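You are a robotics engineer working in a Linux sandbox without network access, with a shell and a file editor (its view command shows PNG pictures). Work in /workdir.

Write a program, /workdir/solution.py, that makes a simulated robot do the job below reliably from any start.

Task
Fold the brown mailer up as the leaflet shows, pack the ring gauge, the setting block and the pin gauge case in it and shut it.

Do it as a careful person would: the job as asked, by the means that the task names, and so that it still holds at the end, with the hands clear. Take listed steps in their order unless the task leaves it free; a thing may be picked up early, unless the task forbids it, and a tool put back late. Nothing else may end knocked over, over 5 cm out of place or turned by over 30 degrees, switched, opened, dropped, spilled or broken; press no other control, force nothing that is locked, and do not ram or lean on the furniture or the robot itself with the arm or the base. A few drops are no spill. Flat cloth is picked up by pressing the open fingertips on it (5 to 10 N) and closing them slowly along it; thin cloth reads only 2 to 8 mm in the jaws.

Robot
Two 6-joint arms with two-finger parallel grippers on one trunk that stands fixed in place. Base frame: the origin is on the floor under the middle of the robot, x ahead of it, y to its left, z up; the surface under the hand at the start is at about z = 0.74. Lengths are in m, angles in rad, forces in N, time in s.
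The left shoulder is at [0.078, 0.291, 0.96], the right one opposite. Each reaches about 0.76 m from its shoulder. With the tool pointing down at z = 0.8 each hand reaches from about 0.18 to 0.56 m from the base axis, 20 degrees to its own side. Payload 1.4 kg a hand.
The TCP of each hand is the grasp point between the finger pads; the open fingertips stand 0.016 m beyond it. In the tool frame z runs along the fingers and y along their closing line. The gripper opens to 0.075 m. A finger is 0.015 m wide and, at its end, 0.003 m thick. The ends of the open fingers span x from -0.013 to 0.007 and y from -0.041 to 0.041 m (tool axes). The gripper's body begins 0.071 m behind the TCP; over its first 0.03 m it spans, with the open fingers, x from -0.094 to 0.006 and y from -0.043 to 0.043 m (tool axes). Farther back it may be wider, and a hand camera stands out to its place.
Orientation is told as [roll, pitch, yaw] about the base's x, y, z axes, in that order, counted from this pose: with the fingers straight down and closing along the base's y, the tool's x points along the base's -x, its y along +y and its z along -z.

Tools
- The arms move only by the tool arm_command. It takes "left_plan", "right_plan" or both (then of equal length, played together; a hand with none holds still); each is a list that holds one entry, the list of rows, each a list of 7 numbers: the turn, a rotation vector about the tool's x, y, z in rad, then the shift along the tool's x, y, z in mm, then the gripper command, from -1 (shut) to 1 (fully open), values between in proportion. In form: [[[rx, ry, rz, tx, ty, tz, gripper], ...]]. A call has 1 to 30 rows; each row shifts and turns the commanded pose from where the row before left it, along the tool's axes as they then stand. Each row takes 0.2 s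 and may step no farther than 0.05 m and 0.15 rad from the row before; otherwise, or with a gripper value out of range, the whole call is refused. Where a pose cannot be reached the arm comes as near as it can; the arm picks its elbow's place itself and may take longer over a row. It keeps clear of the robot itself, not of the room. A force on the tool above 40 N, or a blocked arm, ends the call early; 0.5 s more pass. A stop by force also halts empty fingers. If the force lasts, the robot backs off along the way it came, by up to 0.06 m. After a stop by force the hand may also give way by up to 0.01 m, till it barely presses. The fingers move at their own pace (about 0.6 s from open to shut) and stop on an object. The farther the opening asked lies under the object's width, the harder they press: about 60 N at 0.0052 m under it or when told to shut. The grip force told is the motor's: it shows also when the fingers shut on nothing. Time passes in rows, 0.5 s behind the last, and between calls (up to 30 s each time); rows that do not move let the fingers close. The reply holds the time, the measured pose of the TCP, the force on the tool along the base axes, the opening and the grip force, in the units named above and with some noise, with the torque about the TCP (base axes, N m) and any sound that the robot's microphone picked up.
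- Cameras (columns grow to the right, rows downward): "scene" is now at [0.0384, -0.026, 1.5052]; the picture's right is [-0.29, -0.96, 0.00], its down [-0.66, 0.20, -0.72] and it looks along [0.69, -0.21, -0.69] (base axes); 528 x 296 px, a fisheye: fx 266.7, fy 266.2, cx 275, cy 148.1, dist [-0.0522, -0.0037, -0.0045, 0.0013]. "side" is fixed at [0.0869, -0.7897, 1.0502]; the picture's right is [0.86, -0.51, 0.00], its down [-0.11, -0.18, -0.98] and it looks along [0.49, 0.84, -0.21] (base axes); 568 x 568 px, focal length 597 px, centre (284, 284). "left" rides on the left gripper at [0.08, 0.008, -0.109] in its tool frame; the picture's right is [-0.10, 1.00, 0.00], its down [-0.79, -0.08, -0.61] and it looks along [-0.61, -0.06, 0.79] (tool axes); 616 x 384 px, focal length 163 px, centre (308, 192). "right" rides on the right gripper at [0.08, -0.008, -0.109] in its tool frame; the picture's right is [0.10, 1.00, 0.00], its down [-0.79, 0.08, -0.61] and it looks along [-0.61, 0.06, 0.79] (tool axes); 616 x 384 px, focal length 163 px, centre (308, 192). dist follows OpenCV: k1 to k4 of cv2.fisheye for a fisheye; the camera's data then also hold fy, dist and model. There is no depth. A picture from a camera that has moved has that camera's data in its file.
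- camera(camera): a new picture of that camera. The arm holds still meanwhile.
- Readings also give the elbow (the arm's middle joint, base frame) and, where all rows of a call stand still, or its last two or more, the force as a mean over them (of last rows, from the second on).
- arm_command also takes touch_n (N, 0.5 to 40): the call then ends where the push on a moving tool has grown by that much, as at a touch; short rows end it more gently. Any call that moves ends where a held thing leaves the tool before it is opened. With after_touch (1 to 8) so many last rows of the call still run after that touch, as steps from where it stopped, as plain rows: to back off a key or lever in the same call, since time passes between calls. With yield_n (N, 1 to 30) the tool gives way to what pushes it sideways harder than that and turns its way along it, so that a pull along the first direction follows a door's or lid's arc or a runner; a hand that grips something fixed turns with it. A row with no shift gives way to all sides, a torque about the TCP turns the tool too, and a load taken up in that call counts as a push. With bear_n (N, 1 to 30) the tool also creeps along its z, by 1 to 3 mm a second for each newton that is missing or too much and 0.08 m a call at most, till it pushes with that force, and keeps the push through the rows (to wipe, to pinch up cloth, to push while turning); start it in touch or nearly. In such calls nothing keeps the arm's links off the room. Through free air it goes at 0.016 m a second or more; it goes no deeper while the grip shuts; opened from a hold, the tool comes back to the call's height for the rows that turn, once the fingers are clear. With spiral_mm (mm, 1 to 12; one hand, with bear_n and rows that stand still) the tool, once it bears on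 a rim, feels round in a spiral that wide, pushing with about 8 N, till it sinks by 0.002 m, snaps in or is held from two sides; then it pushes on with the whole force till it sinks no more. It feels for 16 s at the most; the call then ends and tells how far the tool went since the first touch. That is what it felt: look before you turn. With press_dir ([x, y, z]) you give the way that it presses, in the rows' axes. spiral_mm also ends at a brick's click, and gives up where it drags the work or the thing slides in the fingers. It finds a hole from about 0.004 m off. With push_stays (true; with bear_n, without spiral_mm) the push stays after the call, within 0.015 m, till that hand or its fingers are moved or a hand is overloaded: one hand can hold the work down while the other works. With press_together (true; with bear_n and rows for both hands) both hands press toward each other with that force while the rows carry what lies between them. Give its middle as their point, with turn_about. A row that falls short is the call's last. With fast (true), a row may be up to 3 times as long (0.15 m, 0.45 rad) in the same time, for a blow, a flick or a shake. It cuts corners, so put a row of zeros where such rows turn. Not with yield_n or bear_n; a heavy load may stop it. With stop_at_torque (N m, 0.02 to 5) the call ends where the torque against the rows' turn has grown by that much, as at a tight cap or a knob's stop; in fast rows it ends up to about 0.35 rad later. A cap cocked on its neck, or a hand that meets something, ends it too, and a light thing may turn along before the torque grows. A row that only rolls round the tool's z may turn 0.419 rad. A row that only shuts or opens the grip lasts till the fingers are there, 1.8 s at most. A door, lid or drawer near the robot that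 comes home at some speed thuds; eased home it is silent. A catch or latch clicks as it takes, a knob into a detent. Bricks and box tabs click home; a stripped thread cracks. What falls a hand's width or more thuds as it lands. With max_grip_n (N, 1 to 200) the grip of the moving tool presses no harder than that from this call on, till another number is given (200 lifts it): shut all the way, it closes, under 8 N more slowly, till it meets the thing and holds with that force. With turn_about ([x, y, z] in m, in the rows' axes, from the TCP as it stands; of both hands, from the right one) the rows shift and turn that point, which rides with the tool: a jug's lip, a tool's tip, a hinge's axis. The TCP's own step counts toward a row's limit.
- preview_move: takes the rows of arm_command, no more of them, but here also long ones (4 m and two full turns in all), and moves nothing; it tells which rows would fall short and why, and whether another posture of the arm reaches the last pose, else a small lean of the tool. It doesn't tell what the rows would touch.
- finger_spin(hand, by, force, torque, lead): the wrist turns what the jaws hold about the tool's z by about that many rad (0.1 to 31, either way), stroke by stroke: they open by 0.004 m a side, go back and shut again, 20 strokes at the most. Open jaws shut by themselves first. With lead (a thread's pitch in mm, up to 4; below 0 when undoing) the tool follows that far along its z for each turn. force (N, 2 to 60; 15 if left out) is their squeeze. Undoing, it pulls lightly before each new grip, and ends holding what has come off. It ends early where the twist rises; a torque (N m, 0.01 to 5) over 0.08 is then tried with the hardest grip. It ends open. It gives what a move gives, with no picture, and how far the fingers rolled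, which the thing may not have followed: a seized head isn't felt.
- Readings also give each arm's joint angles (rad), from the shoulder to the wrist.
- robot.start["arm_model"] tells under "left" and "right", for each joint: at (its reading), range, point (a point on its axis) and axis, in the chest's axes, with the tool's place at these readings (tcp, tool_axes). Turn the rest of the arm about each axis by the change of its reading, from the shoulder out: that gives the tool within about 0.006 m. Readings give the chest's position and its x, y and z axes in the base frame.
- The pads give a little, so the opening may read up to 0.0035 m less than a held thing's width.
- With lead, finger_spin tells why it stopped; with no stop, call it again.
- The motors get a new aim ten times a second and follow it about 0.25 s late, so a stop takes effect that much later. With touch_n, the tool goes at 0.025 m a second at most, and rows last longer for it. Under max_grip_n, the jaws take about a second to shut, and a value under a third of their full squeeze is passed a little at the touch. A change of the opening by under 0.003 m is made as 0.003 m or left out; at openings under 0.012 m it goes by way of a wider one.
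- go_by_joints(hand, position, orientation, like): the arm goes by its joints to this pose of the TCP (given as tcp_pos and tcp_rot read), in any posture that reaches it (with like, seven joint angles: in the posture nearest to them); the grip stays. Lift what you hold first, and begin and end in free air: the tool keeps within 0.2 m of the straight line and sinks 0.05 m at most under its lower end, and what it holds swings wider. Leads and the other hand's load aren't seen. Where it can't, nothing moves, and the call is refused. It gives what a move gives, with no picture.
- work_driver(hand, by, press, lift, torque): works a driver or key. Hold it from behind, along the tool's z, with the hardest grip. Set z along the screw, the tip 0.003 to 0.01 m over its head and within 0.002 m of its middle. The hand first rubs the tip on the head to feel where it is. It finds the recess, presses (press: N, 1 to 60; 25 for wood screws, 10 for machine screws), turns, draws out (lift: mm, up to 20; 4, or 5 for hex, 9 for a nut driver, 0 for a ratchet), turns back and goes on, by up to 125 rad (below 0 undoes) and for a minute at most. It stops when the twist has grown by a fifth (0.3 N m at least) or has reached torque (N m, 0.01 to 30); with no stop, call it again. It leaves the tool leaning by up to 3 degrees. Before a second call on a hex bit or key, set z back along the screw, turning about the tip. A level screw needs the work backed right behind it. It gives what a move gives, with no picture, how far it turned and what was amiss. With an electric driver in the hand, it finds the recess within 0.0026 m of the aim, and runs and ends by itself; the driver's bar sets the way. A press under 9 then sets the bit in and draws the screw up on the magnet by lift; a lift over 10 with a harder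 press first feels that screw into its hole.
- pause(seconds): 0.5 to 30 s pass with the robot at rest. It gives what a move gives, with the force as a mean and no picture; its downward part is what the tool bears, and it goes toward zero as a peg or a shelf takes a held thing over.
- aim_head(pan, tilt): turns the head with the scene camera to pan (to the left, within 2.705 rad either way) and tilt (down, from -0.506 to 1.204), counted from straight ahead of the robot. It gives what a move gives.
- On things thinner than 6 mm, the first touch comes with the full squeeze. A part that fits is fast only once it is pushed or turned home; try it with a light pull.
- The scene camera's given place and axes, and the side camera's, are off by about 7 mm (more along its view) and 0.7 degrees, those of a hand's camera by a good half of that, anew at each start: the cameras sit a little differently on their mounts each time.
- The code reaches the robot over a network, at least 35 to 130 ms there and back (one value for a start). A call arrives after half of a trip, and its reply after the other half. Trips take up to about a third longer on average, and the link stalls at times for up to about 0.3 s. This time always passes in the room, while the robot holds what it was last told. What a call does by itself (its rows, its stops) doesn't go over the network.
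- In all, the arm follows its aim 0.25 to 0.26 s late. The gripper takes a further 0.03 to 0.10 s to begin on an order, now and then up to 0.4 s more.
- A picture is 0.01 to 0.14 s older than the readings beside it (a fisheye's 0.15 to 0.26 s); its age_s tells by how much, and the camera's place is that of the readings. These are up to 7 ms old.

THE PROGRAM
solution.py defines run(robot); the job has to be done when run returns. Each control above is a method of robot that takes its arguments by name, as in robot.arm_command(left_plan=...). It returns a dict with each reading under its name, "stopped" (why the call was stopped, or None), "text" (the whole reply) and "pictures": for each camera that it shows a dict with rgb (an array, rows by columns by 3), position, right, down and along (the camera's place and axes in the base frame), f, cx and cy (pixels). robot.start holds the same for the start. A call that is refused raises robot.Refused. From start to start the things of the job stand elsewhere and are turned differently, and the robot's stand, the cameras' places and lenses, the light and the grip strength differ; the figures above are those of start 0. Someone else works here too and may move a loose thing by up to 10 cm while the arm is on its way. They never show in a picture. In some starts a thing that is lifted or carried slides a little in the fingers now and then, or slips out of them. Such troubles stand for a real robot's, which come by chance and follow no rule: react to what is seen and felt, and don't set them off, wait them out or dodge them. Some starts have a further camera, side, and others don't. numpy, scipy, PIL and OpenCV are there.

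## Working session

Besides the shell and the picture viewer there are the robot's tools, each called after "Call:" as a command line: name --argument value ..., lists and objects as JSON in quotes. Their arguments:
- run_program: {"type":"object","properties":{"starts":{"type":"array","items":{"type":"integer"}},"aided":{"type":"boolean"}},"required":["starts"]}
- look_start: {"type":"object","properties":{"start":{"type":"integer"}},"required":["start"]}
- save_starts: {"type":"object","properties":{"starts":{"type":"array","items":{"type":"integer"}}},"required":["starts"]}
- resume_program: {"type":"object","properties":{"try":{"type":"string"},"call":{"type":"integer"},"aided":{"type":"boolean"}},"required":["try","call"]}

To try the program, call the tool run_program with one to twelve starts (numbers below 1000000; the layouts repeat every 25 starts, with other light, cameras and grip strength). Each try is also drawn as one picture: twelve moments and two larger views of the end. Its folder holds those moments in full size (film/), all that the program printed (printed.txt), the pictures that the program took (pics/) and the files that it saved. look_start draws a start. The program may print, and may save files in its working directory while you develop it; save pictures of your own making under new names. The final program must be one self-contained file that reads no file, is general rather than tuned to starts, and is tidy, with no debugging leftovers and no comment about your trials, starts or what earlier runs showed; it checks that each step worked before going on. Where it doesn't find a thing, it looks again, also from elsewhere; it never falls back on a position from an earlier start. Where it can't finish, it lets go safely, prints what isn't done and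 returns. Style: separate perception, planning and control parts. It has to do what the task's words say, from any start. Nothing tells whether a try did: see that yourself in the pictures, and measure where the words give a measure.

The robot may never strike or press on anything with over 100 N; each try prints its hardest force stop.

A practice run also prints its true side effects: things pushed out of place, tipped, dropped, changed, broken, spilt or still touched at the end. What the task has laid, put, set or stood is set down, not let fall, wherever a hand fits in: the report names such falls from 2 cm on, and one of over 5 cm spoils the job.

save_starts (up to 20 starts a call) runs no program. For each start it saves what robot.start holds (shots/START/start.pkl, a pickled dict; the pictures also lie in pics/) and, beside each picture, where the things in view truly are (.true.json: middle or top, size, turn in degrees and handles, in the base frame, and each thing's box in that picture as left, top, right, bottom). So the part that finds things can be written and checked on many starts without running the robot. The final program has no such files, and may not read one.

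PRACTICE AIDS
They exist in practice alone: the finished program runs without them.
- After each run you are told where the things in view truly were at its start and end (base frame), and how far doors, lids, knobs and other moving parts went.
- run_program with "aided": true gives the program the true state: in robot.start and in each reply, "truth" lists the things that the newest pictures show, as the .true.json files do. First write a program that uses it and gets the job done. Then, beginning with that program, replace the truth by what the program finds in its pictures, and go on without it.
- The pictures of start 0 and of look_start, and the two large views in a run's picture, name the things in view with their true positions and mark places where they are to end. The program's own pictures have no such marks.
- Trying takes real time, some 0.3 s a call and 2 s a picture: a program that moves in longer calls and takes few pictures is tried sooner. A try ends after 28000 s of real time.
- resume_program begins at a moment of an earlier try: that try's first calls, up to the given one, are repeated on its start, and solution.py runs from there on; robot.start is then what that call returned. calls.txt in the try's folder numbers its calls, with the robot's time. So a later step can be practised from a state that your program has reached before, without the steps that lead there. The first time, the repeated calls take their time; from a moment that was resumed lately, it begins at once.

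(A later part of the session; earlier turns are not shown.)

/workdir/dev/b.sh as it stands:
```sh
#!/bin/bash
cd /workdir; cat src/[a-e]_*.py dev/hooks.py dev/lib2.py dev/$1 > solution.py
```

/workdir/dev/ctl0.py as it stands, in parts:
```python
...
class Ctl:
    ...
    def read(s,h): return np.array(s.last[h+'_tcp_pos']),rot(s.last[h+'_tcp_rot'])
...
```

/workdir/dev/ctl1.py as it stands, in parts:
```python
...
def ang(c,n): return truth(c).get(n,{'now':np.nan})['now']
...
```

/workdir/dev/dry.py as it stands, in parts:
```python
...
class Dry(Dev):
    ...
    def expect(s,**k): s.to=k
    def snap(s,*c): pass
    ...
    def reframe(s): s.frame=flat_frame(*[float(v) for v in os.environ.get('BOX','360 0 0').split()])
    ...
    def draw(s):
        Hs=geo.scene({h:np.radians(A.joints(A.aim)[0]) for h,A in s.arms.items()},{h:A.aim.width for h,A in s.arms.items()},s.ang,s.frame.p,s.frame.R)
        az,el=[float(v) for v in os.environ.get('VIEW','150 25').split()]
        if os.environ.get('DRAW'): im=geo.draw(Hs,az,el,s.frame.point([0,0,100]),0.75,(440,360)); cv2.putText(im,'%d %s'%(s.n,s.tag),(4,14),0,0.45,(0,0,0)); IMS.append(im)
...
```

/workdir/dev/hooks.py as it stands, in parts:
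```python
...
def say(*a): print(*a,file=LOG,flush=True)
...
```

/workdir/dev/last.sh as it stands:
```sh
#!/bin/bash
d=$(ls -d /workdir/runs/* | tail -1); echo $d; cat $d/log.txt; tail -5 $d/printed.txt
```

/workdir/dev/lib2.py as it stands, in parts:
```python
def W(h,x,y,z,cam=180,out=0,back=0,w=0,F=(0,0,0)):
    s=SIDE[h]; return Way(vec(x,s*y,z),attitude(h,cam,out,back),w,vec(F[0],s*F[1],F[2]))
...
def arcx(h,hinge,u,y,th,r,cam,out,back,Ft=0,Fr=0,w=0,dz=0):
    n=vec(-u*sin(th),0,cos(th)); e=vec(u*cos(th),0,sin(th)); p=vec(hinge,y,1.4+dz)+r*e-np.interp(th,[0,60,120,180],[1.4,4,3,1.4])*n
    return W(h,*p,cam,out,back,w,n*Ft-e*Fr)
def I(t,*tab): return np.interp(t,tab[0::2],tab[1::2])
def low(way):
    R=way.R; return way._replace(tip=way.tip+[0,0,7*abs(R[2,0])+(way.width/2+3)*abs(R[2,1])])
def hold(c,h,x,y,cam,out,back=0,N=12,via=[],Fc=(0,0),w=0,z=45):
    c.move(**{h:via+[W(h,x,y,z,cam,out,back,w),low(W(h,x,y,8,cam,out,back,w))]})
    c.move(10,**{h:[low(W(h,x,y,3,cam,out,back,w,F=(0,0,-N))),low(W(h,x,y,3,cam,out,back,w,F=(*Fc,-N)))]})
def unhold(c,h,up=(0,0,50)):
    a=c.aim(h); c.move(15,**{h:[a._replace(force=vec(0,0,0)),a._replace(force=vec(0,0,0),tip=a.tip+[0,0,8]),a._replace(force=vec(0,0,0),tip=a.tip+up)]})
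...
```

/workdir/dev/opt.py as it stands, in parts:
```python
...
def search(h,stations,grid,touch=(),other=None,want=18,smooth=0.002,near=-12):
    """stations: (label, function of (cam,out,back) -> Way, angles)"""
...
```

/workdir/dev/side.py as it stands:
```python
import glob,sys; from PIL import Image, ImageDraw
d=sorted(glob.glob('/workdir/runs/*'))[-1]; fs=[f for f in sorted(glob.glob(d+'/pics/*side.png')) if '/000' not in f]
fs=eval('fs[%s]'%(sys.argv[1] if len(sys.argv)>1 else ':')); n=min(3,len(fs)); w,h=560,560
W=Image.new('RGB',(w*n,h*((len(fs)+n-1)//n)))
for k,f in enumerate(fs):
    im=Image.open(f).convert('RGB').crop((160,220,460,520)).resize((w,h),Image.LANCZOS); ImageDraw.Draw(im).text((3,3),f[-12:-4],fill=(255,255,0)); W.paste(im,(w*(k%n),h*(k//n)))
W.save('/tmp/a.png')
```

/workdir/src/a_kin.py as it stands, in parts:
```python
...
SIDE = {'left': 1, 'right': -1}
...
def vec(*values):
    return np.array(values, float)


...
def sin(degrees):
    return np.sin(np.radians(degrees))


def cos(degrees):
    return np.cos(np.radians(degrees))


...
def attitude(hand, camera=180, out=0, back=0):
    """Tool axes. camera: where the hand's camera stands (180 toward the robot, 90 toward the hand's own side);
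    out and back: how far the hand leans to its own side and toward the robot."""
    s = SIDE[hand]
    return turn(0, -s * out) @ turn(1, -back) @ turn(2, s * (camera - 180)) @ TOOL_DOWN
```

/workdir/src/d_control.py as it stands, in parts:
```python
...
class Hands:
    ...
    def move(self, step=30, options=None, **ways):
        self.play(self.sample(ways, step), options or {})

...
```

```bash
cd /workdir/dev; ./last.sh | cut -c1-200; python3 side.py -6:; ls /workdir/start0/pics /workdir/pics | head -30
```

```text
/workdir/runs/048_start2
        box (369 4 -1) z0 t0 F=82 B=84 Lfe=-5 Lbe=-11 Lw=18 Rfe=78
restored /workdir/runs/045_start2/states.pkl 84
#85 220s  | l (12 50 16) err(-6 3 -4) F(-1 0 -2) w0.0
        box (369 4 -1) z0 t0 F=82 B=84 Lfe=-5 Rfe=78 Lbe=-11 Lw=18
#86 221s  | l (18 58 12) err(-1 0 -1) F(1 -1 2) w0.0
#87 223s  | l (18 58 7) err(-7 3 -4) F(-1 1 21) w0.0
        box (369 4 -1) z0 t0 F=82 B=84 Lfe=-5 Rfe=78 Lbe=-11 Rw=2 Lw=18
#88 225s curl | r (3 -234 12) err(-2 -1 -1) F(0 0 2) w54.9
        box (369 4 -1) z0 t0 F=82 B=84 Lfe=-5 Rfe=78 Rbe=73 Lbe=-11 Lw=18
#89 228s curl | r (3 -227 4) err(-3 4 -1) F(-2 -6 3) w55.4
#90 231s curl | r (3 -200 70) err(-2 -4 -2) F(-1 -4 0) w55.3
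        box (369 4 -1) z0 t0 F=82 B=84 Lfe=-5 Rfe=78 Rbe=73 Ro=4 Rt=26 Ri=15 Lbe=-11 Rw=2
#91 233s curl | r (3 -236 41) err(-6 -1 -3) F(1 1 -1) w54.9
        box (369 4 -1) z0 t0 F=82 B=84 Lfe=-5 Rfe=78 Rbe=73 Rt=8 Ri=2 Lbe=-11 Lw=18
#92 235s roll | r (0 -272 10) err(1 -1 0) F(-4 2 3) w0.0
        box (369 4 -1) z0 t0 F=82 B=84 Lfe=-5 Rt=8 Ri=2 Lbe=-11 Lw=18
#93 236s roll | r (0 -240 10) err(-2 -6 -1) F(1 -5 -1) w0.0
        box (369 4 -1) z0 t0 F=82 B=84 Lfe=-5 Rt=9 Ri=2 Lbe=-11 Lw=18
#94 240s roll | r (0 -201 81) err(3 -1 1) F(3 -2 0) w0.0
        box (369 4 -1) z0 t0 F=82 B=84 Lfe=-5 Rfe=78 Rbe=73 Ro=24 Rt=25 Ri=14 Lbe=-11 Rw=2
#95 242s roll | r (0 -165 114) err(4 2 5) F(-1 -2 -2) w44.9
        box (369 4 -1) z0 t0 F=79 B=76 Lfe=-5 Rfe=82 Rbe=80 Ro=61 Rt=20 Ri=9 Lbe=-11 Rw=2
#96 244s roll | r (0 -114 115) err(2 0 0) F(-3 -2 0) w71.9
        box (369 4 -1) z0 t0 F=78 B=75 Lfe=-5 Rfe=90 Rbe=91 Ro=90 Rt=21 Ri=9 Lbe=-11 Rw=2
#97 pic side
#98 246s roll | r (0 -88 91) err(2 2 -1) F(-2 -1 3) w71.9
        box (369 4 -1) z0 t0 F=78 B=75 Lfe=-5 Rfe=100 Rbe=101 Ro=92 Rt=54 Ri=16 Lbe=-11 Rw=2
#99 pic side
#100 248s roll | r (0 -84 67) err(1 -1 -2) F(1 -1 4) w71.9
        box (369 4 -1) z0 t0 F=78 B=75 Lfe=-5 Rfe=99 Rbe=101 Ro=92 Rt=55 Ri=48 Lbe=-11 Rw=2
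#101 pic side
#102 250s roll | r (0 -94 42) err(3 -2 1) F(0 1 6) w72.1
        box (369 4 -1) z0 t0 F=78 B=75 Lfe=-5 Rfe=98 Rbe=96 Ro=92 Rt=42 Ri=88 Lbe=-11 Rw=2
#103 pic side
        box (369 4 -1) z0 t0 F=78 B=75 Lfe=-5 Rfe=97 Rbe=96 Ro=92 Rt=42 Lbe=-11 Rw=2 Lw=18
#104 251s roll | r (0 -98 36) err(5 8 4) F(-1 0 2) w60.2
        box (369 4 -1) z0 t0 F=78 B=75 Lfe=-5 Rfe=90 Rbe=91 Ro=90 Rt=40 Lbe=-11 Rw=2 Lw=18
#105 pic side
#106 252s roll | r (0 -100 32) err(6 13 7) F(-2 1 6) w41.0
        box (369 4 -1) z0 t0 F=78 B=76 Lfe=-5 Rfe=89 Rbe=89 Ro=89 Rt=36 Lbe=-11 Rw=2 Lw=18
#107 254s roll | r (0 -100 32) err(6 8 6) F(0 0 9) w29.1
        box (369 4 -1) z0 t0 F=78 B=76 Lfe=-5 Rfe=90 Rbe=90 Ro=90 Rt=35 Lbe=-11 Rw=2 Lw=18
#108 255s roll | r (0 -100 32) err(6 7 6) F(-2 0 8) w27.0
        box (369 4 -1) z0 t0 F=79 B=76 Lfe=-5 Rfe=90 Rbe=90 Ro=90 Rt=37 Lbe=-11 Rw=2 Lw=18
#109 256s roll | r (0 -100 32) err(6 6 6) F(-1 0 8) w24.8
        box (369 4 -1) z0 t0 F=79 B=77 Lfe=-5 Rfe=90 Rbe=90 Ro=90 Rt=40 Lbe=-11 Rw=2 Lw=18
#110 258s roll | r (0 -100 32) err(6 5 6) F(-2 -1 8) w23.0
        box (369 4 -1) z0 t0 F=79 B=78 Lfe=-5 Rfe=90 Rbe=90 Ro=90 Rt=42 Lbe=-11 Rw=2 Lw=18
#111 pic side
#112 260s roll | r (0 -100 32) err(8 8 6) F(1 1 5) w30.9
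        box (369 4 -1) z0 t0 F=80 B=78 Lfe=-5 Rfe=89 Rbe=89 Ro=89 Rt=39 Lbe=-11 Rw=2 Lw=18
#113 261s roll | r (0 -100 86) err(0 0 0) F(1 -1 0) w29.9
   !! stopped in row 3 (right hand): the held thing left the tool; the commanded pose is now the measured one ['stopped in row 3 (right hand): the held thing left the tool; the commanded pose is now t
        box (370 3 -2) z0 t0 F=80 B=78 Lfe=-5 Rfe=84 Rbe=84 Ro=69 Rt=30 Lbe=-11 Rw=2
TROUBLE a move fell short: stopped in row 3 (right hand): the held thing left the tool; the commanded pose is now the measured one
#114 pic left
#115 pic right
        box (370 3 -2) z0 t0 F=80 B=78 Lfe=-5 Rfe=84 Rbe=84 Ro=69 Rt=30 Ri=72 Lbe=-11 Rw=2
#116 pic side
/workdir/pics:

/workdir/start0/pics:
000_left.json
000_left.png
000_right.json
000_right.png
000_scene.json
000_scene.png
000_side.json
000_side.png
```

View /tmp/a.png

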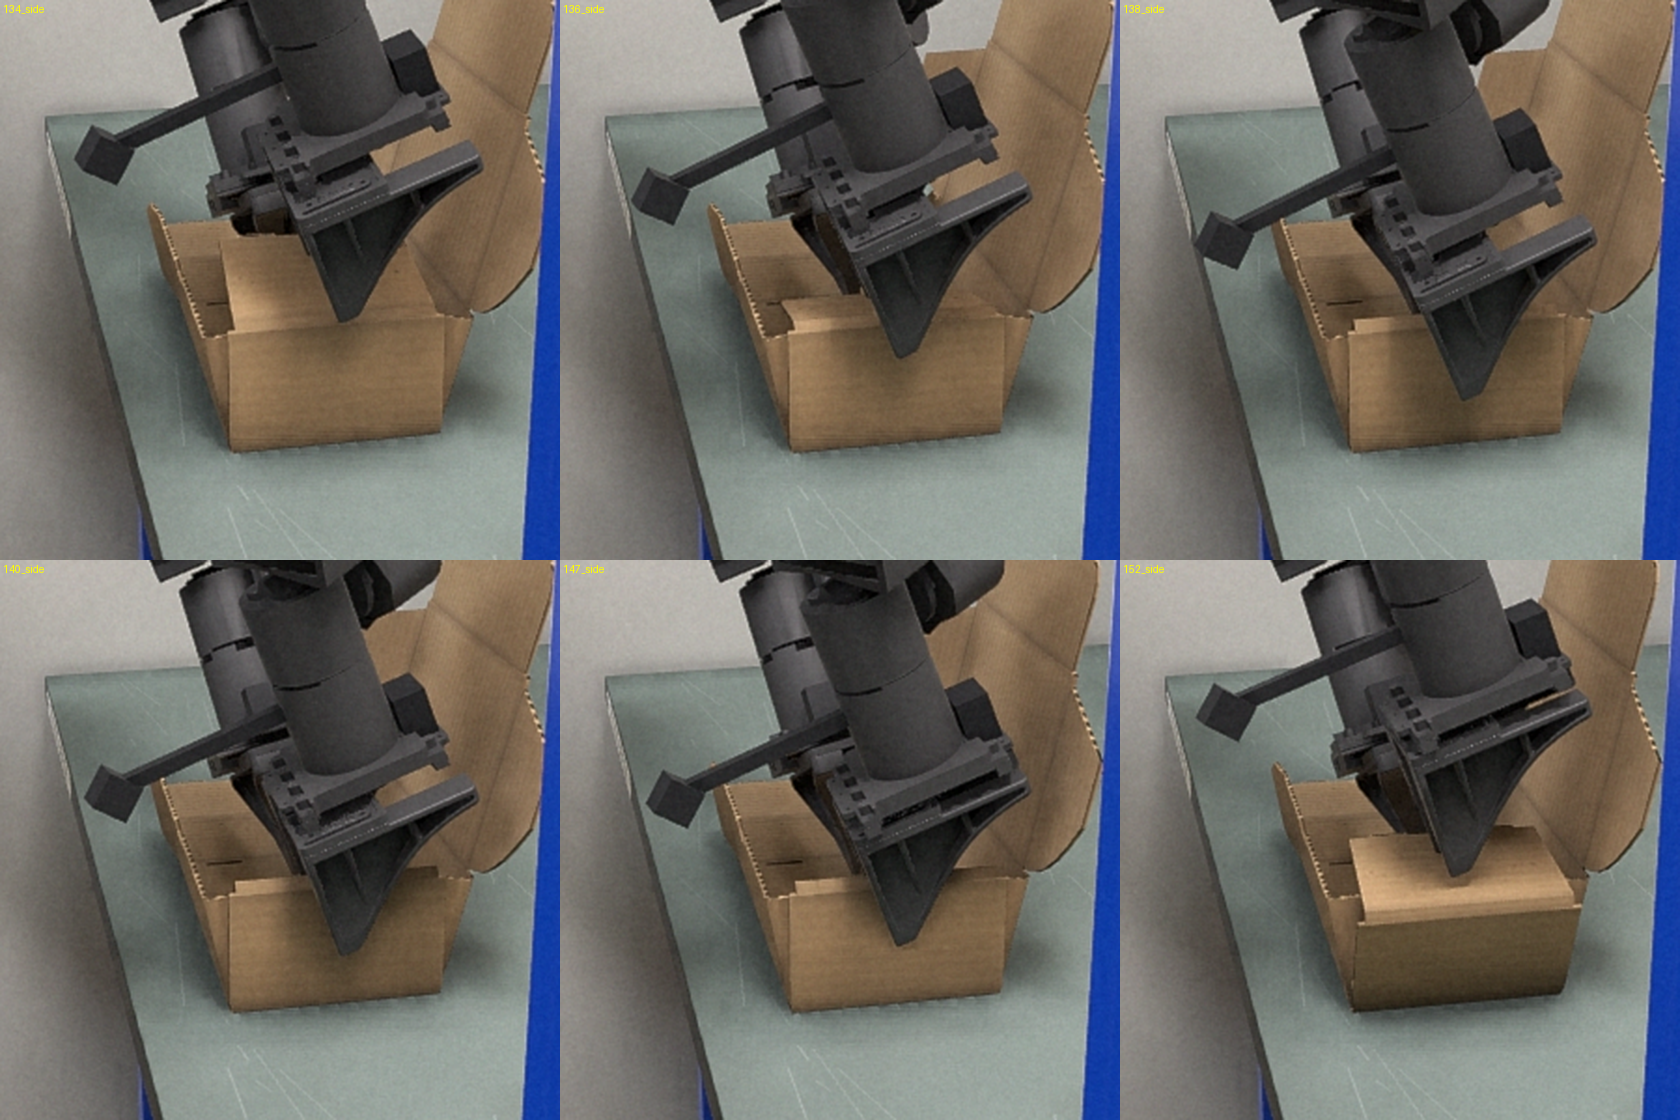

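```bash
cd /workdir/dev; cat dry.py | head -80; cat > exp10.py <<'EOF'
def Q(K,w,z,y=100,Fz=0): return W(K,0,y,z,180,0,20,w,(0,0,Fz))
def up_back(c,K):
    c.tag='upback'
    def B(t,y=132,Ft=0): return arcx(K,61.5,1,y,t,140,180,50,0,Ft)
    c.move(**{K:[W(K,40,225,130,150,40,10),W(K,70,225,110,185,50,15),B(55,200),B(55)]}); c.expect(B=92); c.move(8,**{K:[B(75),B(97,Ft=1.5)]}); c.expect(B=85); c.move(4,**{K:[B(76)]}); c.move(**{K:[B(72,215)]})
def up_front(c,K,stay=False):
    c.tag='upfront'
    def F(t,y=40,Ft=0,r=55): return arcx(K,-61.5,-1,y,t,r,100,25,8,Ft)
    c.move(**{K:[W(K,-40,200,130,120,30,10),F(58,60,r=125),F(55)]}); c.expect(F=90); c.move(6,**{K:[F(93,Ft=3)]})
    if not stay: c.expect(F=85); c.move(4,**{K:[F(72)]})
def experiment(c):
    c.reframe(); c.guard=25; K,H='right','left'
    if os.environ.get('DRY'): c.ang.update(F=78,B=76,Lw=18,Rbe=90,Rfe=90,Lbe=-12,Ro=90,Rt=40,Ri=100); c.move(left=[W(H,18,58,7,88,27,13)],right=[Q(K,41,32)]); say('----')
    unhold(c,H,(0,25,100))
    up_back(c,H); up_front(c,H,True); c.snap('side'); c.tag='pinch'
    for w in (24,14,0,0):
        c.move(3,**{K:[Q(K,w,32)]*2})
    c.snap('side',K)
EOF
./b.sh exp10.py; BOX="369 4 -1" python3 dry.py 2>&1 | tail -22
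```

```text
import os,sys,pickle; os.environ['DRY']='1'
import geo; from scipy.spatial import cKDTree; from PIL import Image
exec(open('/workdir/solution.py').read())
IMS=[]
class Dry(Dev):
    def __init__(s,robot): super().__init__(robot); s.to={}; s.box=None; s.pts={}
    def tip(s,h): return s.aim(h).tip
    def force(s,h): return -s.aim(h).force
    def width(s,h): return s.aim(h).width
    def expect(s,**k): s.to=k
    def snap(s,*c): pass
    def wait(s,t): pass
    def head(s,*a): pass
    def save(s): pass
    def reframe(s): s.frame=flat_frame(*[float(v) for v in os.environ.get('BOX','360 0 0').split()])
    def play(s,path,options):
        worst={}; a0=dict(s.ang)
        def note(k,v,i,info=''):
            if k not in worst or v<worst[k][0]: worst[k]=(v,i,info)
        for i,pt in enumerate(path):
            for k,v in s.to.items(): s.ang[k]=a0.get(k,0)+(v-a0.get(k,0))*(i+1)/len(path)
            for h,w in pt.items():
                row=s.arms[h].row(w); q,m=s.arms[h].joints(w); note('ik '+h[0],m,i,ints(q))
                if np.linalg.norm(row[:3])>0.149 or np.linalg.norm(row[3:6])>49: note('ROW',-1,i,str(np.round(row,2)))
            for h,A in s.arms.items():
                if h in pt or h not in s.pts: s.pts[h]=geo.hand(h,np.radians(A.joints(A.aim)[0]),A.aim.width)
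            P={h:np.vstack(v[1:]) for h,v in s.pts.items()}; name=lambda h,j:ints(s.pts[h][0][j]) if j<len(s.pts[h][0]) else 'arm'
            d,k=cKDTree(P['left']).query(P['right'],distance_upper_bound=40); j=d.argmin()
            if np.isfinite(d[j]): note('hands',d[j],i,name('left',k[j])+name('right',j))
            if any(A.aim.force.any() for A in s.arms.values()) and i%2==len(path)%2^1:
                C={h:np.vstack(geo.hand(h,np.radians(inverse(h,A.command)[0]+A.offsets),A.aim.width)[1:]) for h,A in s.arms.items()}
                d,k=cKDTree(C['left']).query(C['right'],distance_upper_bound=40); j=d.argmin()
                if np.isfinite(d[j]): note('hands-cmd',d[j],i,name('left',k[j])+name('right',j))
                for h in pt:
                    note('ik-cmd '+h[0],inverse(h,s.arms[h].command)[1],i); Q=C[h]; d=np.hypot(np.maximum(Q[:,0]-160,0),np.maximum(np.abs(Q[:,2]-130)-25,0))+1e3*(Q[:,2]>200); note('beam-cmd '+h[0],d.min(),i,name(h,d.argmin()))
            for h in (s.arms if s.to else pt):
                t=s.pts[h][0]; far=np.r_[t[:,2]<-12,np.ones(len(s.pts[h][2]),bool)]; idx=np.where(far)[0]; Q=P[h][far]
                note('table '+h[0],Q[:,2].min()+4,i,name(h,idx[Q[:,2].argmin()]))
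                d=np.hypot(np.maximum(Q[:,0]-160,0),np.maximum(np.abs(Q[:,2]-130)-25,0))+1e3*(Q[:,2]>200); note('beam '+h[0],d.min(),i,name(h,idx[d.argmin()]))
                for n,(d,j) in geo.panel_dist(Q,s.ang,s.frame.p,s.frame.R).items(): note(n+' '+h[0],d+6,i,name(h,idx[j]))
        s.to={}; s.n+=1
        bad=['%s %.0f@%d%s'%(k,v-(0 if k[:2] in('ik','ha','be','RO') else 4 if k[:2]=='ta' else 6),i,info) for k,(v,i,info) in worst.items() if v<(5 if k[:2]=='ik' else 28 if k[:2]=='be' else 13)]
        if bad: say('%d %s [%d]:'%(s.n,s.tag,len(path)),'; '.join(bad))
    def draw(s):
        Hs=geo.scene({h:np.radians(A.joints(A.aim)[0]) for h,A in s.arms.items()},{h:A.aim.width for h,A in s.arms.items()},s.ang,s.frame.p,s.frame.R)
        az,el=[float(v) for v in os.environ.get('VIEW','150 25').split()]
        if os.environ.get('DRAW'): im=geo.draw(Hs,az,el,s.frame.point([0,0,100]),0.75,(440,360)); cv2.putText(im,'%d %s'%(s.n,s.tag),(4,14),0,0.45,(0,0,0)); IMS.append(im)
class Fake: start=pickle.load(open('/workdir/shots/2/start.pkl','rb'))
Fake.start.pop('truth',None)
run(Fake)
if IMS:
    while len(IMS)%4: IMS.append(IMS[0]*0)
    Image.fromarray(np.vstack([np.hstack(IMS[i:i+4]) for i in range(0,len(IMS),4)])).save('/tmp/a.png')
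1  [18]: Ri r -0@17(1 20 -12)
----
4 upback [14]: Lid r -1@12(-92 20 -63); T r 6@13arm; Ri r -0@0(1 20 -12); Rw r -1@12(-92 -20 -63); Lw l 3@13(7 -4 -14)
5 upback [13]: Lw l 5@0(7 -4 -14); Lid r -1@1(-88 20 -53); Ri r -0@0(1 20 -12); Rw r -1@1(-88 -20 -53)
8 upfront [7]: F l 2@4(5 8 -12); Ri r -0@0(1 20 -12)
9 pinch [4]: Ri r -1@2(5 20 -12)
10 pinch [3]: Rfe r 6@1(1 -7 -12); Rbe r 6@1(-30 -7 -12); Ro r 2@1(-10 -7 -24); Rt r 2@1(0 -7 -29); Ri r -1@1(7 13 -22)
11 pinch [4]: Rfe r -1@2(7 0 -20); Rbe r -0@2(-30 0 -12); Ro r -1@1(7 -3 -22); Rt r -1@2(-7 0 -31); Ri r -1@1(-24 7 -18)
12 pinch [2]: Rfe r -1@0(7 0 -20); Rbe r -0@0(-30 0 -12); Ro r -1@0(-12 -3 -18); Rt r -1@0(-7 0 -31); Ri r -1@0(-22 8 -18)
```

```bash
cd /workdir/dev; python3 - <<'EOF'
s=open('exp10.py').read()
s=s.replace("def Q(K,w,z,y=100,Fz=0): return W(K,0,y,z,180,0,20,w,(0,0,Fz))","def Q(K,w,z,y=100,Fz=0): return W(K,-6,y,z,180,0,28,w,(0,0,Fz))")
s=s.replace("    unhold(c,H,(0,25,100))","    c.move(4,**{K:[Q(K,41,36)]}); unhold(c,H,(0,25,100))")
open('exp10.py','w').write(s)
EOF
./b.sh exp10.py; BOX="369 4 -1" python3 dry.py 2>&1 | tail -22 | cut -c1-150
```

```text
1  [18]: Ri r -1@17(1 20 -12)
----
2  [1]: Ri r 1@0(7 21 -14)
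5 upback [14]: Ri r 1@0(7 21 -14); Lw l 3@13(7 -4 -14)
6 upback [13]: Lw l 5@0(7 -4 -14); Ri r 1@0(7 21 -14)
9 upfront [7]: F l 2@4(5 8 -12); Ri r 1@0(7 21 -14)
10 pinch [4]: Ri r -1@3(-15 12 -15)
11 pinch [3]: Rfe r 6@1(-8 -7 -15); Ro r 2@1(-24 -7 -18); Rt r 2@1(-7 -7 -28); Ri r -1@0(7 13 -25)
12 pinch [4]: Rfe r -1@2(7 0 -28); Rbe r 7@2(-27 0 -12); Ro r -1@1(7 -3 -22); Rt r -1@2(7 0 -40); Ri r -1@2(4 12 -25)
13 pinch [2]: Rfe r -1@0(7 0 -28); Rbe r 7@0(-27 0 -12); Ro r -1@0(-12 -3 -18); Rt r -1@0(7 0 -40); Ri r -1@0(4 12 -25)
```

Call:
resume_program --try "048_start2" --call 106 --aided true

```text
start 2: the program ran to its end; ended at 283 s after 15 calls; force stops 0; side effects: mailer right side is still touched; mailer right inner is still touched; mailer front is still touched; picture: runs/049_start2/film.png
truly, at the start (base frame, m): brown mailer middle [0.389, 0.031, 0.741], turned -88.0 degrees; ring gauge middle [0.727, 0.368, 0.748], turned -105.0 degrees; brown mailer inside top [0.393, 0.031, 0.743], turned -88.0 degrees; setting block middle [0.535, 0.274, 0.748], turned 149.0 degrees; pin gauge case middle [0.511, -0.377, 0.748], turned -105.0 degrees; brown mailer right front ear middle [0.297, -0.1, 0.741], turned to -0.0 degrees (shut 90.0, open 0.0); brown mailer front wall middle [0.292, 0.027, 0.741], turned to 0.0 degrees (shut 90.0, open 0.0); brown mailer right outer wall middle [0.394, -0.109, 0.741], turned to -0.0 degrees (shut 90.0, open 0.0); brown mailer right wall top middle [0.396, -0.149, 0.741], turned to 0.0 degrees (shut 90.0, open 0.0); brown mailer right inner wall middle [0.397, -0.188, 0.741], turned to 0.0 degrees (shut 90.0, open 0.0); brown mailer right back ear middle [0.491, -0.093, 0.741], turned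 to 0.0 degrees (shut 90.0, open 0.0); brown mailer left front ear middle [0.288, 0.155, 0.741], turned to -0.0 degrees (shut 90.0, open 0.0); brown mailer back wall middle [0.488, 0.034, 0.741], turned to -0.0 degrees (shut 90.0, open 0.0); brown mailer left inner wall middle [0.382, 0.25, 0.741], turned to 0.0 degrees (shut 90.0, open 0.0); brown mailer left outer wall middle [0.385, 0.171, 0.741], turned to 0.0 degrees (shut 90.0, open 0.0); brown mailer left wall top middle [0.383, 0.211, 0.741], turned to 0.0 degrees (shut 90.0, open 0.0)
truly, at the end (base frame, m): brown mailer middle [0.378, 0.001, 0.742], turned -94.0 degrees; ring gauge middle [0.727, 0.368, 0.748], turned -105.0 degrees; setting block middle [0.535, 0.274, 0.748], turned 149.0 degrees; pin gauge case middle [0.511, -0.377, 0.748], turned -105.0 degrees; brown mailer right inner wall middle [0.37, -0.095, 0.782], turned to 124.0 degrees (shut 90.0, open 0.0); brown mailer right outer wall middle [0.37, -0.102, 0.778], turned to 90.4 degrees (shut 90.0, open 0.0); brown mailer right wall top middle [0.37, -0.098, 0.817], turned to 54.8 degrees (shut 90.0, open 0.0); brown mailer right front ear middle [0.337, -0.096, 0.776], turned to 90.0 degrees (shut 90.0, open 0.0); brown mailer right back ear middle [0.41, -0.102, 0.781], turned to 90.0 degrees (shut 90.0, open 0.0); brown mailer front wall middle [0.317, 0.006, 0.778], turned to 91.2 degrees (shut 90.0, open 0.0); brown mailer left front ear middle [0.324, 0.133, 0.777], turned to -5.3 degrees (shut 90.0, open 0.0); brown mailer right lid wing middle [0.451, -0.124, 0.873], turned to 1.7 degrees (shut 90.0, open 0.0); brown mailer back wall middle [0.445, -0.004, 0.778], turned to 80.3 degrees (shut 90.0, open 0.0); brown mailer left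 outer wall middle [0.388, 0.141, 0.742], turned to 0.1 degrees (shut 90.0, open 0.0); brown mailer lid middle [0.461, -0.005, 0.873], turned to -0.1 degrees (shut 90.0, open 0.0); brown mailer left wall top middle [0.391, 0.18, 0.742], turned to 0.3 degrees (shut 90.0, open 0.0)
truly, parts that move: brown mailer right front ear turns from 90 (shut) to 0 (open) degrees: -0 at the start, -0 to 99.9 on the way, 90 at the end; brown mailer front wall turns from 90 (shut) to 0 (open) degrees: 0 at the start, 0 to 91.2 on the way, 91.2 at the end; brown mailer right outer wall turns from 90 (shut) to 0 (open) degrees: -0 at the start, -0 to 92.1 on the way, 90.4 at the end; brown mailer right wall top turns from 90 (shut) to 0 (open) degrees: 0 at the start, -0.5 to 55.4 on the way, 54.8 at the end; brown mailer right inner wall turns from 90 (shut) to 0 (open) degrees: 0 at the start, 0 to 124 on the way, 124 at the end; brown mailer right back ear turns from 90 (shut) to 0 (open) degrees: 0 at the start, 0 to 100.7 on the way, 90 at the end; brown mailer left front ear turns from 90 (shut) to 0 (open) degrees: -0 at the start, -5.4 to -0 on the way, -5.3 at the end; brown mailer back wall turns from 90 (shut) to 0 (open) degrees: -0 at the start, -0 to 83.5 on the way, 80.3 at the end
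```

```bash
cd /workdir/dev; ./last.sh | cut -c1-200; python3 side.py
```

```text
/workdir/runs/049_start2
        box (369 4 -1) z0 t0 F=78 B=76 Lfe=-5 Lbe=-11 Rfe=89 Rbe=89 Ro=89 Rt=36 Ri=104 Rw=2
restored /workdir/runs/048_start2/states.pkl 106
#107 253s  | r (-6 -100 36) err(10 14 5) F(5 4 -3) w40.5
        box (369 4 -1) z0 t0 F=78 B=76 Lfe=-5 Rfe=89 Rbe=89 Ro=89 Rt=35 Ri=105 Lbe=-11 Rw=2
#108 257s  | l (18 83 107) err(0 -1 2) F(-2 0 -1) w0.0
        box (368 2 -2) z0 t0 F=78 B=76 Lfe=-5 Rfe=89 Rbe=89 Ro=89 Rt=36 Ri=105 Lbe=-11 Rw=2 Lw=18
#109 262s upback | l (145 132 114) err(0 -1 -1) F(8 1 0) w0.0
        box (365 -1 -2) z0 t0 F=78 B=77 Rfe=89 Rbe=89 Ro=89 Rt=37 Ri=105 Lbe=-11 Rw=2 Lw=18
#110 266s upback | l (48 132 141) err(-4 1 -3) F(5 3 0) w0.0
        box (354 -2 5) z1 t0 F=78 B=77 Rfe=89 Rbe=89 Ro=89 Rt=38 Ri=105 Lbe=-11 Lid=2 Rw=2 Lw=34
#111 269s upback | l (99 132 136) err(1 1 -2) F(-4 -2 0) w0.0
        box (354 -2 5) z0 t0 F=78 B=77 Rfe=89 Rbe=89 Ro=89 Rt=39 Ri=104 Lbe=-11 Lid=1 Rw=2 Lw=24
#112 270s upback | l (108 215 133) err(0 1 -1) F(1 1 1) w0.0
        box (354 -2 5) z0 t0 F=78 B=78 Rfe=89 Rbe=89 Ro=89 Rt=39 Ri=104 Lbe=-11 Lid=1 Rw=2 Lw=24
#113 275s upfront | l (-96 40 44) err(-1 -1 0) F(-4 3 2) w0.0
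        box (354 -3 4) z0 t0 F=83 B=78 Lfe=-5 Rfe=89 Rbe=89 Ro=89 Rt=39 Ri=104 Lid=1 Rw=2
#114 277s upfront | l (-62 40 57) err(9 3 1) F(-2 2 0) w0.0
        box (375 -6 -7) z2 t1 F=91 B=78 Lfe=-5 Rfe=90 Rbe=89 Ro=89 Rt=40 Ri=105 Rw=2
#115 pic side
        box (375 -6 -7) z2 t1 F=91 B=78 Lfe=-5 Rfe=90 Rbe=89 Ro=89 Rt=40 Lbe=-11 Rw=2
#116 278s pinch | r (-6 -100 32) err(9 3 7) F(1 0 3) w26.7
        box (377 -2 -6) z1 t1 F=91 B=78 Lfe=-5 Rfe=90 Rbe=89 Ro=90 Rt=41 Lbe=-11 Rw=2
#117 280s pinch | r (-6 -100 32) err(11 1 7) F(0 -2 2) w18.9
        box (378 0 -5) z1 t0 F=91 B=79 Lfe=-5 Rfe=90 Rbe=90 Ro=90 Rt=47 Lbe=-11 Rw=2
#118 282s pinch | r (-6 -100 32) err(12 -2 6) F(1 -1 1) w8.5
        box (378 1 -4) z1 t0 F=91 B=80 Lfe=-5 Rfe=90 Rbe=90 Ro=90 Rt=54 Lbe=-11 Rw=2
#119 283s pinch | r (-6 -100 32) err(12 -2 6) F(1 -1 1) w8.3
        box (378 1 -4) z1 t0 F=91 B=80 Lfe=-5 Rfe=90 Rbe=90 Ro=90 Rt=55 Lbe=-11 Rw=2
#120 pic side
#121 pic right
        box (378 1 -4) z1 t0 F=91 B=80 Lfe=-5 Rfe=90 Rbe=90 Ro=90 Rt=55 Ri=124 Rw=2
```

View /tmp/a.png

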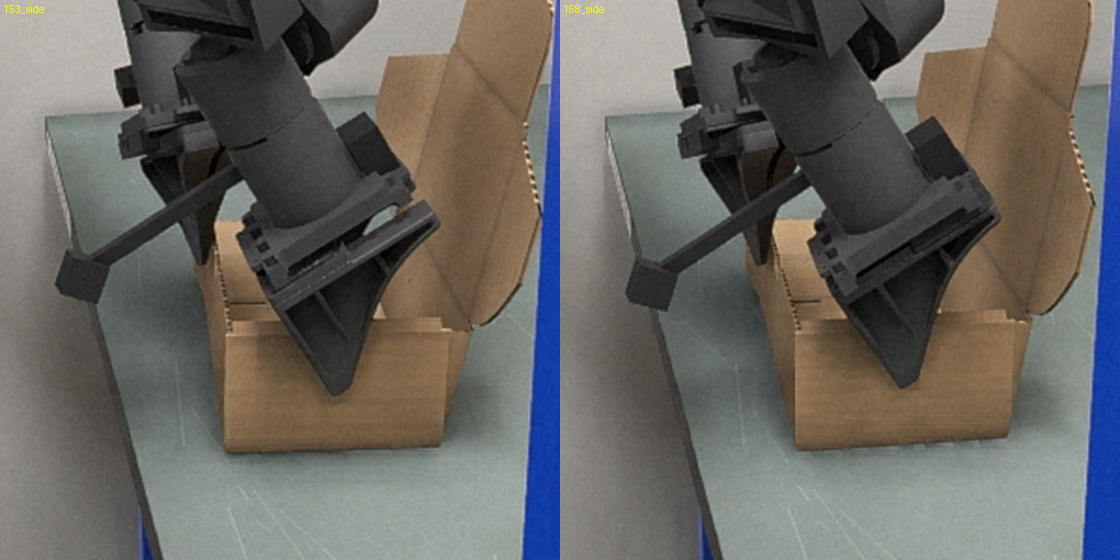

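```bash
cd /workdir/dev; cat opt.py | head -60; grep -n "ear" geo.py | head; cat > exp11.py <<'EOF'
def ear(c,K,end,top=185,d=44,h=22):
    name=K[0].upper()+('fe' if end<0 else 'be')
    def att(ph): return (I(ph,0,253,45,240),I(ph,0,36,60,42),I(ph,0,7,40,16,100,16,150,3,185,-8)) if end<0 else (I(ph,120,195,150,205),I(ph,40,58,60,54,150,50),I(ph,0,30,30,34))
    def P(ph,Ft=0,d=d,off=0,th=None,h=h):
        th=I(ph,60,82,150,74)
        e=vec(end*cos(th),0,sin(th)); n=vec(-end*sin(th),0,cos(th)); u=vec(0,1,0); t=-sin(ph)*u+cos(ph)*n
        p=vec(end*61.5,100,1.4)+h*e+d*(cos(ph)*u+sin(ph)*n)-(6+off)*t
        return W(K,*p,*att(ph),0,t*Ft)
    a=P(0,off=24,d=95); c.move(**{K:[a._replace(tip=a.tip+[0,SIDE[K]*15,25]),a]}); c.move(15,**{K:[P(0,off=24)]}); c.draw()
    for t0,t1 in [(0,45),(45,90),(90,150),(150,165),(165,180)]:
        c.expect(**{name:min(t1,175),'FB'[end>0]:I(t1,60,82,150,74)}); c.move(7,**{K:[P(t,2) for t in np.arange(t0+(7.5 if t0 else 0),t1+1,7.5)]}); c.draw()
    c.move(4,**{K:[P(180,5)]*2}); c.snap('side')
    c.expect(**{name:86}); c.move(6,**{K:[P(t,I(t,100,0,top,1)) for t in np.arange(180-7.5,74,-7.5)]+[P(60)]})
    c.move(20,**{K:[P(40,d=90,h=30)]})
def experiment(c):
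    c.reframe(); c.guard=25; c.tag='ear'
    K,H='left','right'
    if os.environ.get('DRY'): c.ang.update(F=77,B=83,Lw=18,Rbe=-12,Lbe=-12); c.move(left=[W(H,110,260,150,180,45,12)._replace(tip=vec(110,260,150),R=attitude('left',180,45,12))],right=[W(H,-40,188,47,90,40,0,70)]); say('---')
    c.move(left=[W(K,110,280,100,180,45,12)],right=[W(H,-10,220,150,120,35)]); hold(c,H,12,50,85,20,12,N=16,via=[W(H,0,50,120,85,20,12)])
    ear(c,K,1); c.move(left=[W(K,0,230,90,200,40,15)]); ear(c,K,-1); c.snap('side')
EOF
./b.sh exp11.py; BOX="369 4 -1" python3 dry.py 2>&1 | tail -32 | cut -c1-220
```

```text
"""Development-only: best hand attitudes along a path of fingertip points."""
import os,sys,itertools; os.environ['DRY']='1'
import geo; from scipy.spatial import cKDTree
exec(open('/workdir/src/a_kin.py').read()); exec(open('/workdir/src/d_control.py').read()); exec(open('/workdir/dev/hooks.py').read()); exec(open('/workdir/dev/lib2.py').read())
HIGH=26
BOX=flat_frame(*[float(v) for v in os.environ.get('BOX','370 0 0').split()])
def body(h,way,sub=1):
    w=way_in(BOX,way); q,m=inverse(h,Frame(w.tip-w.R@FINGERTIP,w.R)); t,P,A=geo.hand(h,np.radians(q),way.width); return t[::sub],P[::sub],A[::sub],m
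def clear(h,way,ang,touch=(),other=None,near=-12,detail=False):
    w=way_in(BOX,way); m=inverse(h,Frame(w.tip-w.R@FINGERTIP,w.R))[1]
    if m<4 and not detail: return -20,'ik'
    t,P,A,m=body(h,way,3); far=np.r_[t[:,2]<near,np.ones(len(A),bool)]; Q=np.vstack([P,A]); out={'ik':m*2-4}
    out['table']=Q[far][:,2].min()+4; out['beam']=(np.hypot(np.maximum(Q[:,0]-160,0),np.maximum(Q[:,2]-155,0))+1e3*(Q[:,2]>200)).min()-20
    for n,(d,j) in geo.panel_dist(Q[far],ang,BOX.p,BOX.R).items(): out[n]=d+(40 if n in touch else 0)
    high=Q[far][Q[far][:,2]>w.tip[2]+HIGH]
    for n,(d,j) in geo.panel_dist(high,ang,BOX.p,BOX.R).items():
        if n in touch: out[n+'^']=d+5
    if other is not None: out['hands']=other.query(Q,distance_upper_bound=50)[0].min()-6
    k=min(out,key=out.get); return (out[k],k) if not detail else {k:round(v) for k,v in out.items() if v<20}
def search(h,stations,grid,touch=(),other=None,want=18,smooth=0.002,near=-12):
    """stations: (label, function of (cam,out,back) -> Way, angles)"""
    G=list(itertools.product(*grid)); Rs=Rotation.from_matrix([attitude(h,*g) for g in G]); qs=Rs.as_quat()
    D=np.degrees(2*np.arccos(np.clip(np.abs(qs@qs.T),0,1)))
    if other is not None: other=cKDTree(np.vstack(body(OTHER[h],other)[1:3]))
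    tot=None; back=[]; res=[]
    for lab,f,ang in stations:
        r=[clear(h,f(*g),ang,touch,other,near) for g in G]; res.append(r); cost=np.maximum(want-np.array([x[0] for x in r]),0)**2/20
        if tot is None: tot=cost
        else: M=tot[:,None]+smooth*D**2; back.append(M.argmin(0)); tot=M.min(0)+cost
    k=tot.argmin(); path=[k]
    for b in back[::-1]: k=b[k]; path.append(k)
    for (lab,f,ang),k,r in zip(stations,path[::-1],res): print(lab,tuple(int(v) for v in G[k]),clear(h,f(*G[k]),ang,touch,other,near,True))
1:"""Development-only geometry: clearances and drawings (mm, base frame, z=0 table)."""
43:        m=lambda P,sx=1:[(x*sx,y*s) for x,y in P]; ear=[(63.5,100),(132,100),(131.5,136),(117,159.5),(67,159.5),(63.5,156)]
44:        T[k+'fe']=('F',(0,100*s),(s,0),m(ear,-1)); T[k+'be']=('B',(0,100*s),(s,0),m(ear))
62:        near=np.where((np.abs(Q[:,2])<45)&(Q[:,:2]>poly.min(0)-45).all(1)&(Q[:,:2]<poly.max(0)+45).all(1))[0]
63:        if not len(near): continue
64:        Q=Q[near]; d=Q[:,None,:2]-a; u=np.clip((d*e).sum(2)/(e*e).sum(1),0,1); D=np.linalg.norm(d-u[...,None]*e,axis=2).min(1)
66:        D=np.hypot(D,Q[:,2]-1.4)-1.4; k=D.argmin(); out[n]=(D[k],near[k])
---
6 ear [4]: Lbe l -0@3(5 -8 -12)
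7 ear [10]: Lbe l -1@0(5 -8 -12)
10 ear [2]: F l -0@1(77 20 -101); Lfe l 5@1(72 20 -108); Lw l 3@1(-76 -43 -71)
11 ear [2]: F l -0@0(80 20 -103); B l 1@1(-30 -6 -12); Lfe l 5@0(72 20 -108); Lbe l 1@1(-30 -6 -12); Lw l -0@0(-71 -43 -71)
12 ear [2]: F l 0@0(84 20 -106); B l 1@0(-30 -6 -12); Lfe l 6@0(77 20 -116); Lbe l 1@0(-30 -6 -12); Lw l 1@0(-67 -43 -71)
13 ear [18]: F l -0@0(84 20 -106); B l 4@0(-30 -6 -12); Lfe l 5@2(72 20 -108); Lbe l 3@0(-30 -6 -12); Lw l -1@0(-67 -43 -71)
22 ear [2]: F l 4@1(7 19 -44); Lfe l 3@1(5 8 -12)
23 ear [2]: F l 4@0(7 19 -44); Lfe l 3@0(5 8 -12)
24 ear [18]: F l 6@0(7 19 -44); Lfe l 3@0(5 8 -12)
```

```bash
cd /workdir/dev; cat > /tmp/s.py <<'EOF'
exec(open('/workdir/dev/opt.py').read())
K='left'
def P(end,ph,att,d=44,h=22,th=80):
    e=vec(end*cos(th),0,sin(th)); n=vec(-end*sin(th),0,cos(th)); u=vec(0,1,0); t=-sin(ph)*u+cos(ph)*n
    p=vec(end*61.5,100,1.4)+h*e+d*(cos(ph)*u+sin(ph)*n)-6*t
    return W(K,*p,*att)
for name,hold in [('holder on flap',low(W('right',0,170,3,90,40,0,70))),('holder on base',low(W('right',12,50,3,85,20,12)))]:
  print(name)
  for end in (1,-1):
    st=[]
    for ph in (0,30,60,90,120,150,178):
        ang=dict(F=80,B=80,Lw=18,Lbe=ph if end>0 else 85,Lfe=ph if end<0 else 0)
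        st.append((ph,lambda *a,ph=ph:P(end,ph,a),ang))
    search(K,st,(range(60,265,15),range(10,61,10),range(-20,41,10)),touch=('Lbe' if end>0 else 'Lfe',),other=hold,want=14)
EOF
time python3 /tmp/s.py
```

```text
Traceback (most recent call last):
  File "/tmp/s.py", line 1, in <module>
    exec(open('/workdir/dev/opt.py').read())
    ~~~~^^^^^^^^^^^^^^^^^^^^^^^^^^^^^^^^^^^^
  File "<string>", line 3, in <module>
ModuleNotFoundError: No module named 'geo'

real	0m0.029s
user	0m0.021s
sys	0m0.008s
```

```bash
cd /workdir/dev; time PYTHONPATH=. python3 /tmp/s.py
```

```text
Traceback (most recent call last):
  File "/tmp/s.py", line 1, in <module>
    exec(open('/workdir/dev/opt.py').read())
    ~~~~^^^^^^^^^^^^^^^^^^^^^^^^^^^^^^^^^^^^
  File "<string>", line 3, in <module>
  File "/workdir/dev/geo.py", line 2, in <module>
    import numpy as np, cv2
ModuleNotFoundError: No module named 'cv2'

real	0m0.095s
user	0m0.145s
sys	0m0.004s
```

```bash
cd /workdir/dev; cp /tmp/s.py s_.py; time python3 s_.py
```

```text
holder on flap
0 (60, 50, 30) {'Lbe^': 16}
30 (60, 60, 30) {'table': 13, 'Lbe^': 15}
60 (60, 60, 20) {'table': 19, 'Lbe^': 15}
90 (60, 50, 20) {'Lfe': 20, 'Lbe^': 18}
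120 (60, 50, 20) {'Lfe': 17}
150 (60, 50, 20) {'Lw': 18}
178 (60, 50, 30) {'B': 15, 'Lw': 18}
0 (135, 60, -10) {'Lfe^': 13}
30 (135, 60, -10) {'Lfe^': 12}
60 (120, 60, 0) {'table': 19, 'Lfe^': 12}
90 (105, 60, 0) {'table': 16, 'Li': 15, 'Lfe^': 19}
120 (105, 50, 0) {'Lbe': 19, 'Lfe^': 16}
150 (105, 40, -10) {'Lbe': 18, 'Lw': 14, 'Lfe^': 19}
178 (90, 30, -20) {'F': 14, 'Lid': 19, 'T': 19, 'Lbe': 14, 'Lfe^': 18}
holder on base
0 (60, 50, 30) {'Lbe^': 16}
30 (60, 60, 30) {'table': 13, 'Lbe^': 15}
60 (60, 60, 20) {'table': 19, 'Lbe^': 15}
90 (60, 50, 20) {'Lfe': 20, 'Lbe^': 18}
120 (60, 50, 20) {'Lfe': 17}
150 (60, 50, 20) {'Lw': 18}
178 (60, 50, 30) {'B': 15, 'Lw': 18, 'hands': 16}
0 (60, 60, 10) {'ik': 17, 'table': 12, 'beam': 16, 'Lfe^': 10}
30 (60, 60, 10) {'table': 16, 'Lfe^': 18}
60 (60, 60, 10) {'table': 19}
90 (75, 60, 0) {'table': 15, 'Li': 15, 'Lfe^': 19}
120 (75, 50, -10) {'Lbe': 16, 'Lw': 20, 'Lfe^': 14}
150 (75, 50, -10) {'Lbe': 17, 'Lfe^': 11}
178 (75, 40, -20) {'F': 10, 'Lbe': 14, 'Lw': 19, 'Lfe^': 13}
real	2m36.433s
user	2m35.760s
sys	0m0.099s
```

```bash
cd /workdir/dev; python3 - <<'EOF'
s=open('exp11.py').read()
a=s.index("    def att(ph)"); b=s.index("    def P(ph")
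s=s[:a]+"    def att(ph): return (I(ph,0,120,90,105,150,100,180,90),I(ph,60,58,120,50,180,32),I(ph,30,-6,90,0,120,-3,180,-18)) if end<0 else (62,I(ph,60,56,100,50),I(ph,30,28,60,22,150,22,180,28))\n"+s[b:]
s=s.replace("hold(c,H,12,50,85,20,12,N=16,via=[W(H,0,50,120,85,20,12)])","hold(c,H,0,165,90,40,0,N=16,w=70)")
s=s.replace("c.move(left=[W(K,110,280,100,180,45,12)],right=[W(H,-10,220,150,120,35)])","c.move(left=[W(K,110,280,110,120,35,20),W(K,100,250,70,62,45,28)])")
s=s.replace("c.move(left=[W(K,0,230,90,200,40,15)])","c.move(left=[W(K,0,230,70,90,50,10)])")
open('exp11.py','w').write(s)
EOF
./b.sh exp11.py; BOX="369 4 -1" DRAW=1 VIEW="120 25" python3 dry.py 2>&1 | tail -32 | cut -c1-220
```

```text
---
6 ear [4]: Lbe l -1@3(-15 8 -15); Lw l 3@3(-80 43 -71)
7 ear [10]: Lbe l -1@1(-16 7 -12)
8 ear [6]: Lbe l 4@0(-20 7 -12)
17 ear [4]: Lfe l -1@3(-33 0 -15)
18 ear [10]: Lfe l -1@3(-27 0 -12)
19 ear [6]: Lfe l 4@0(-30 0 -12)
```

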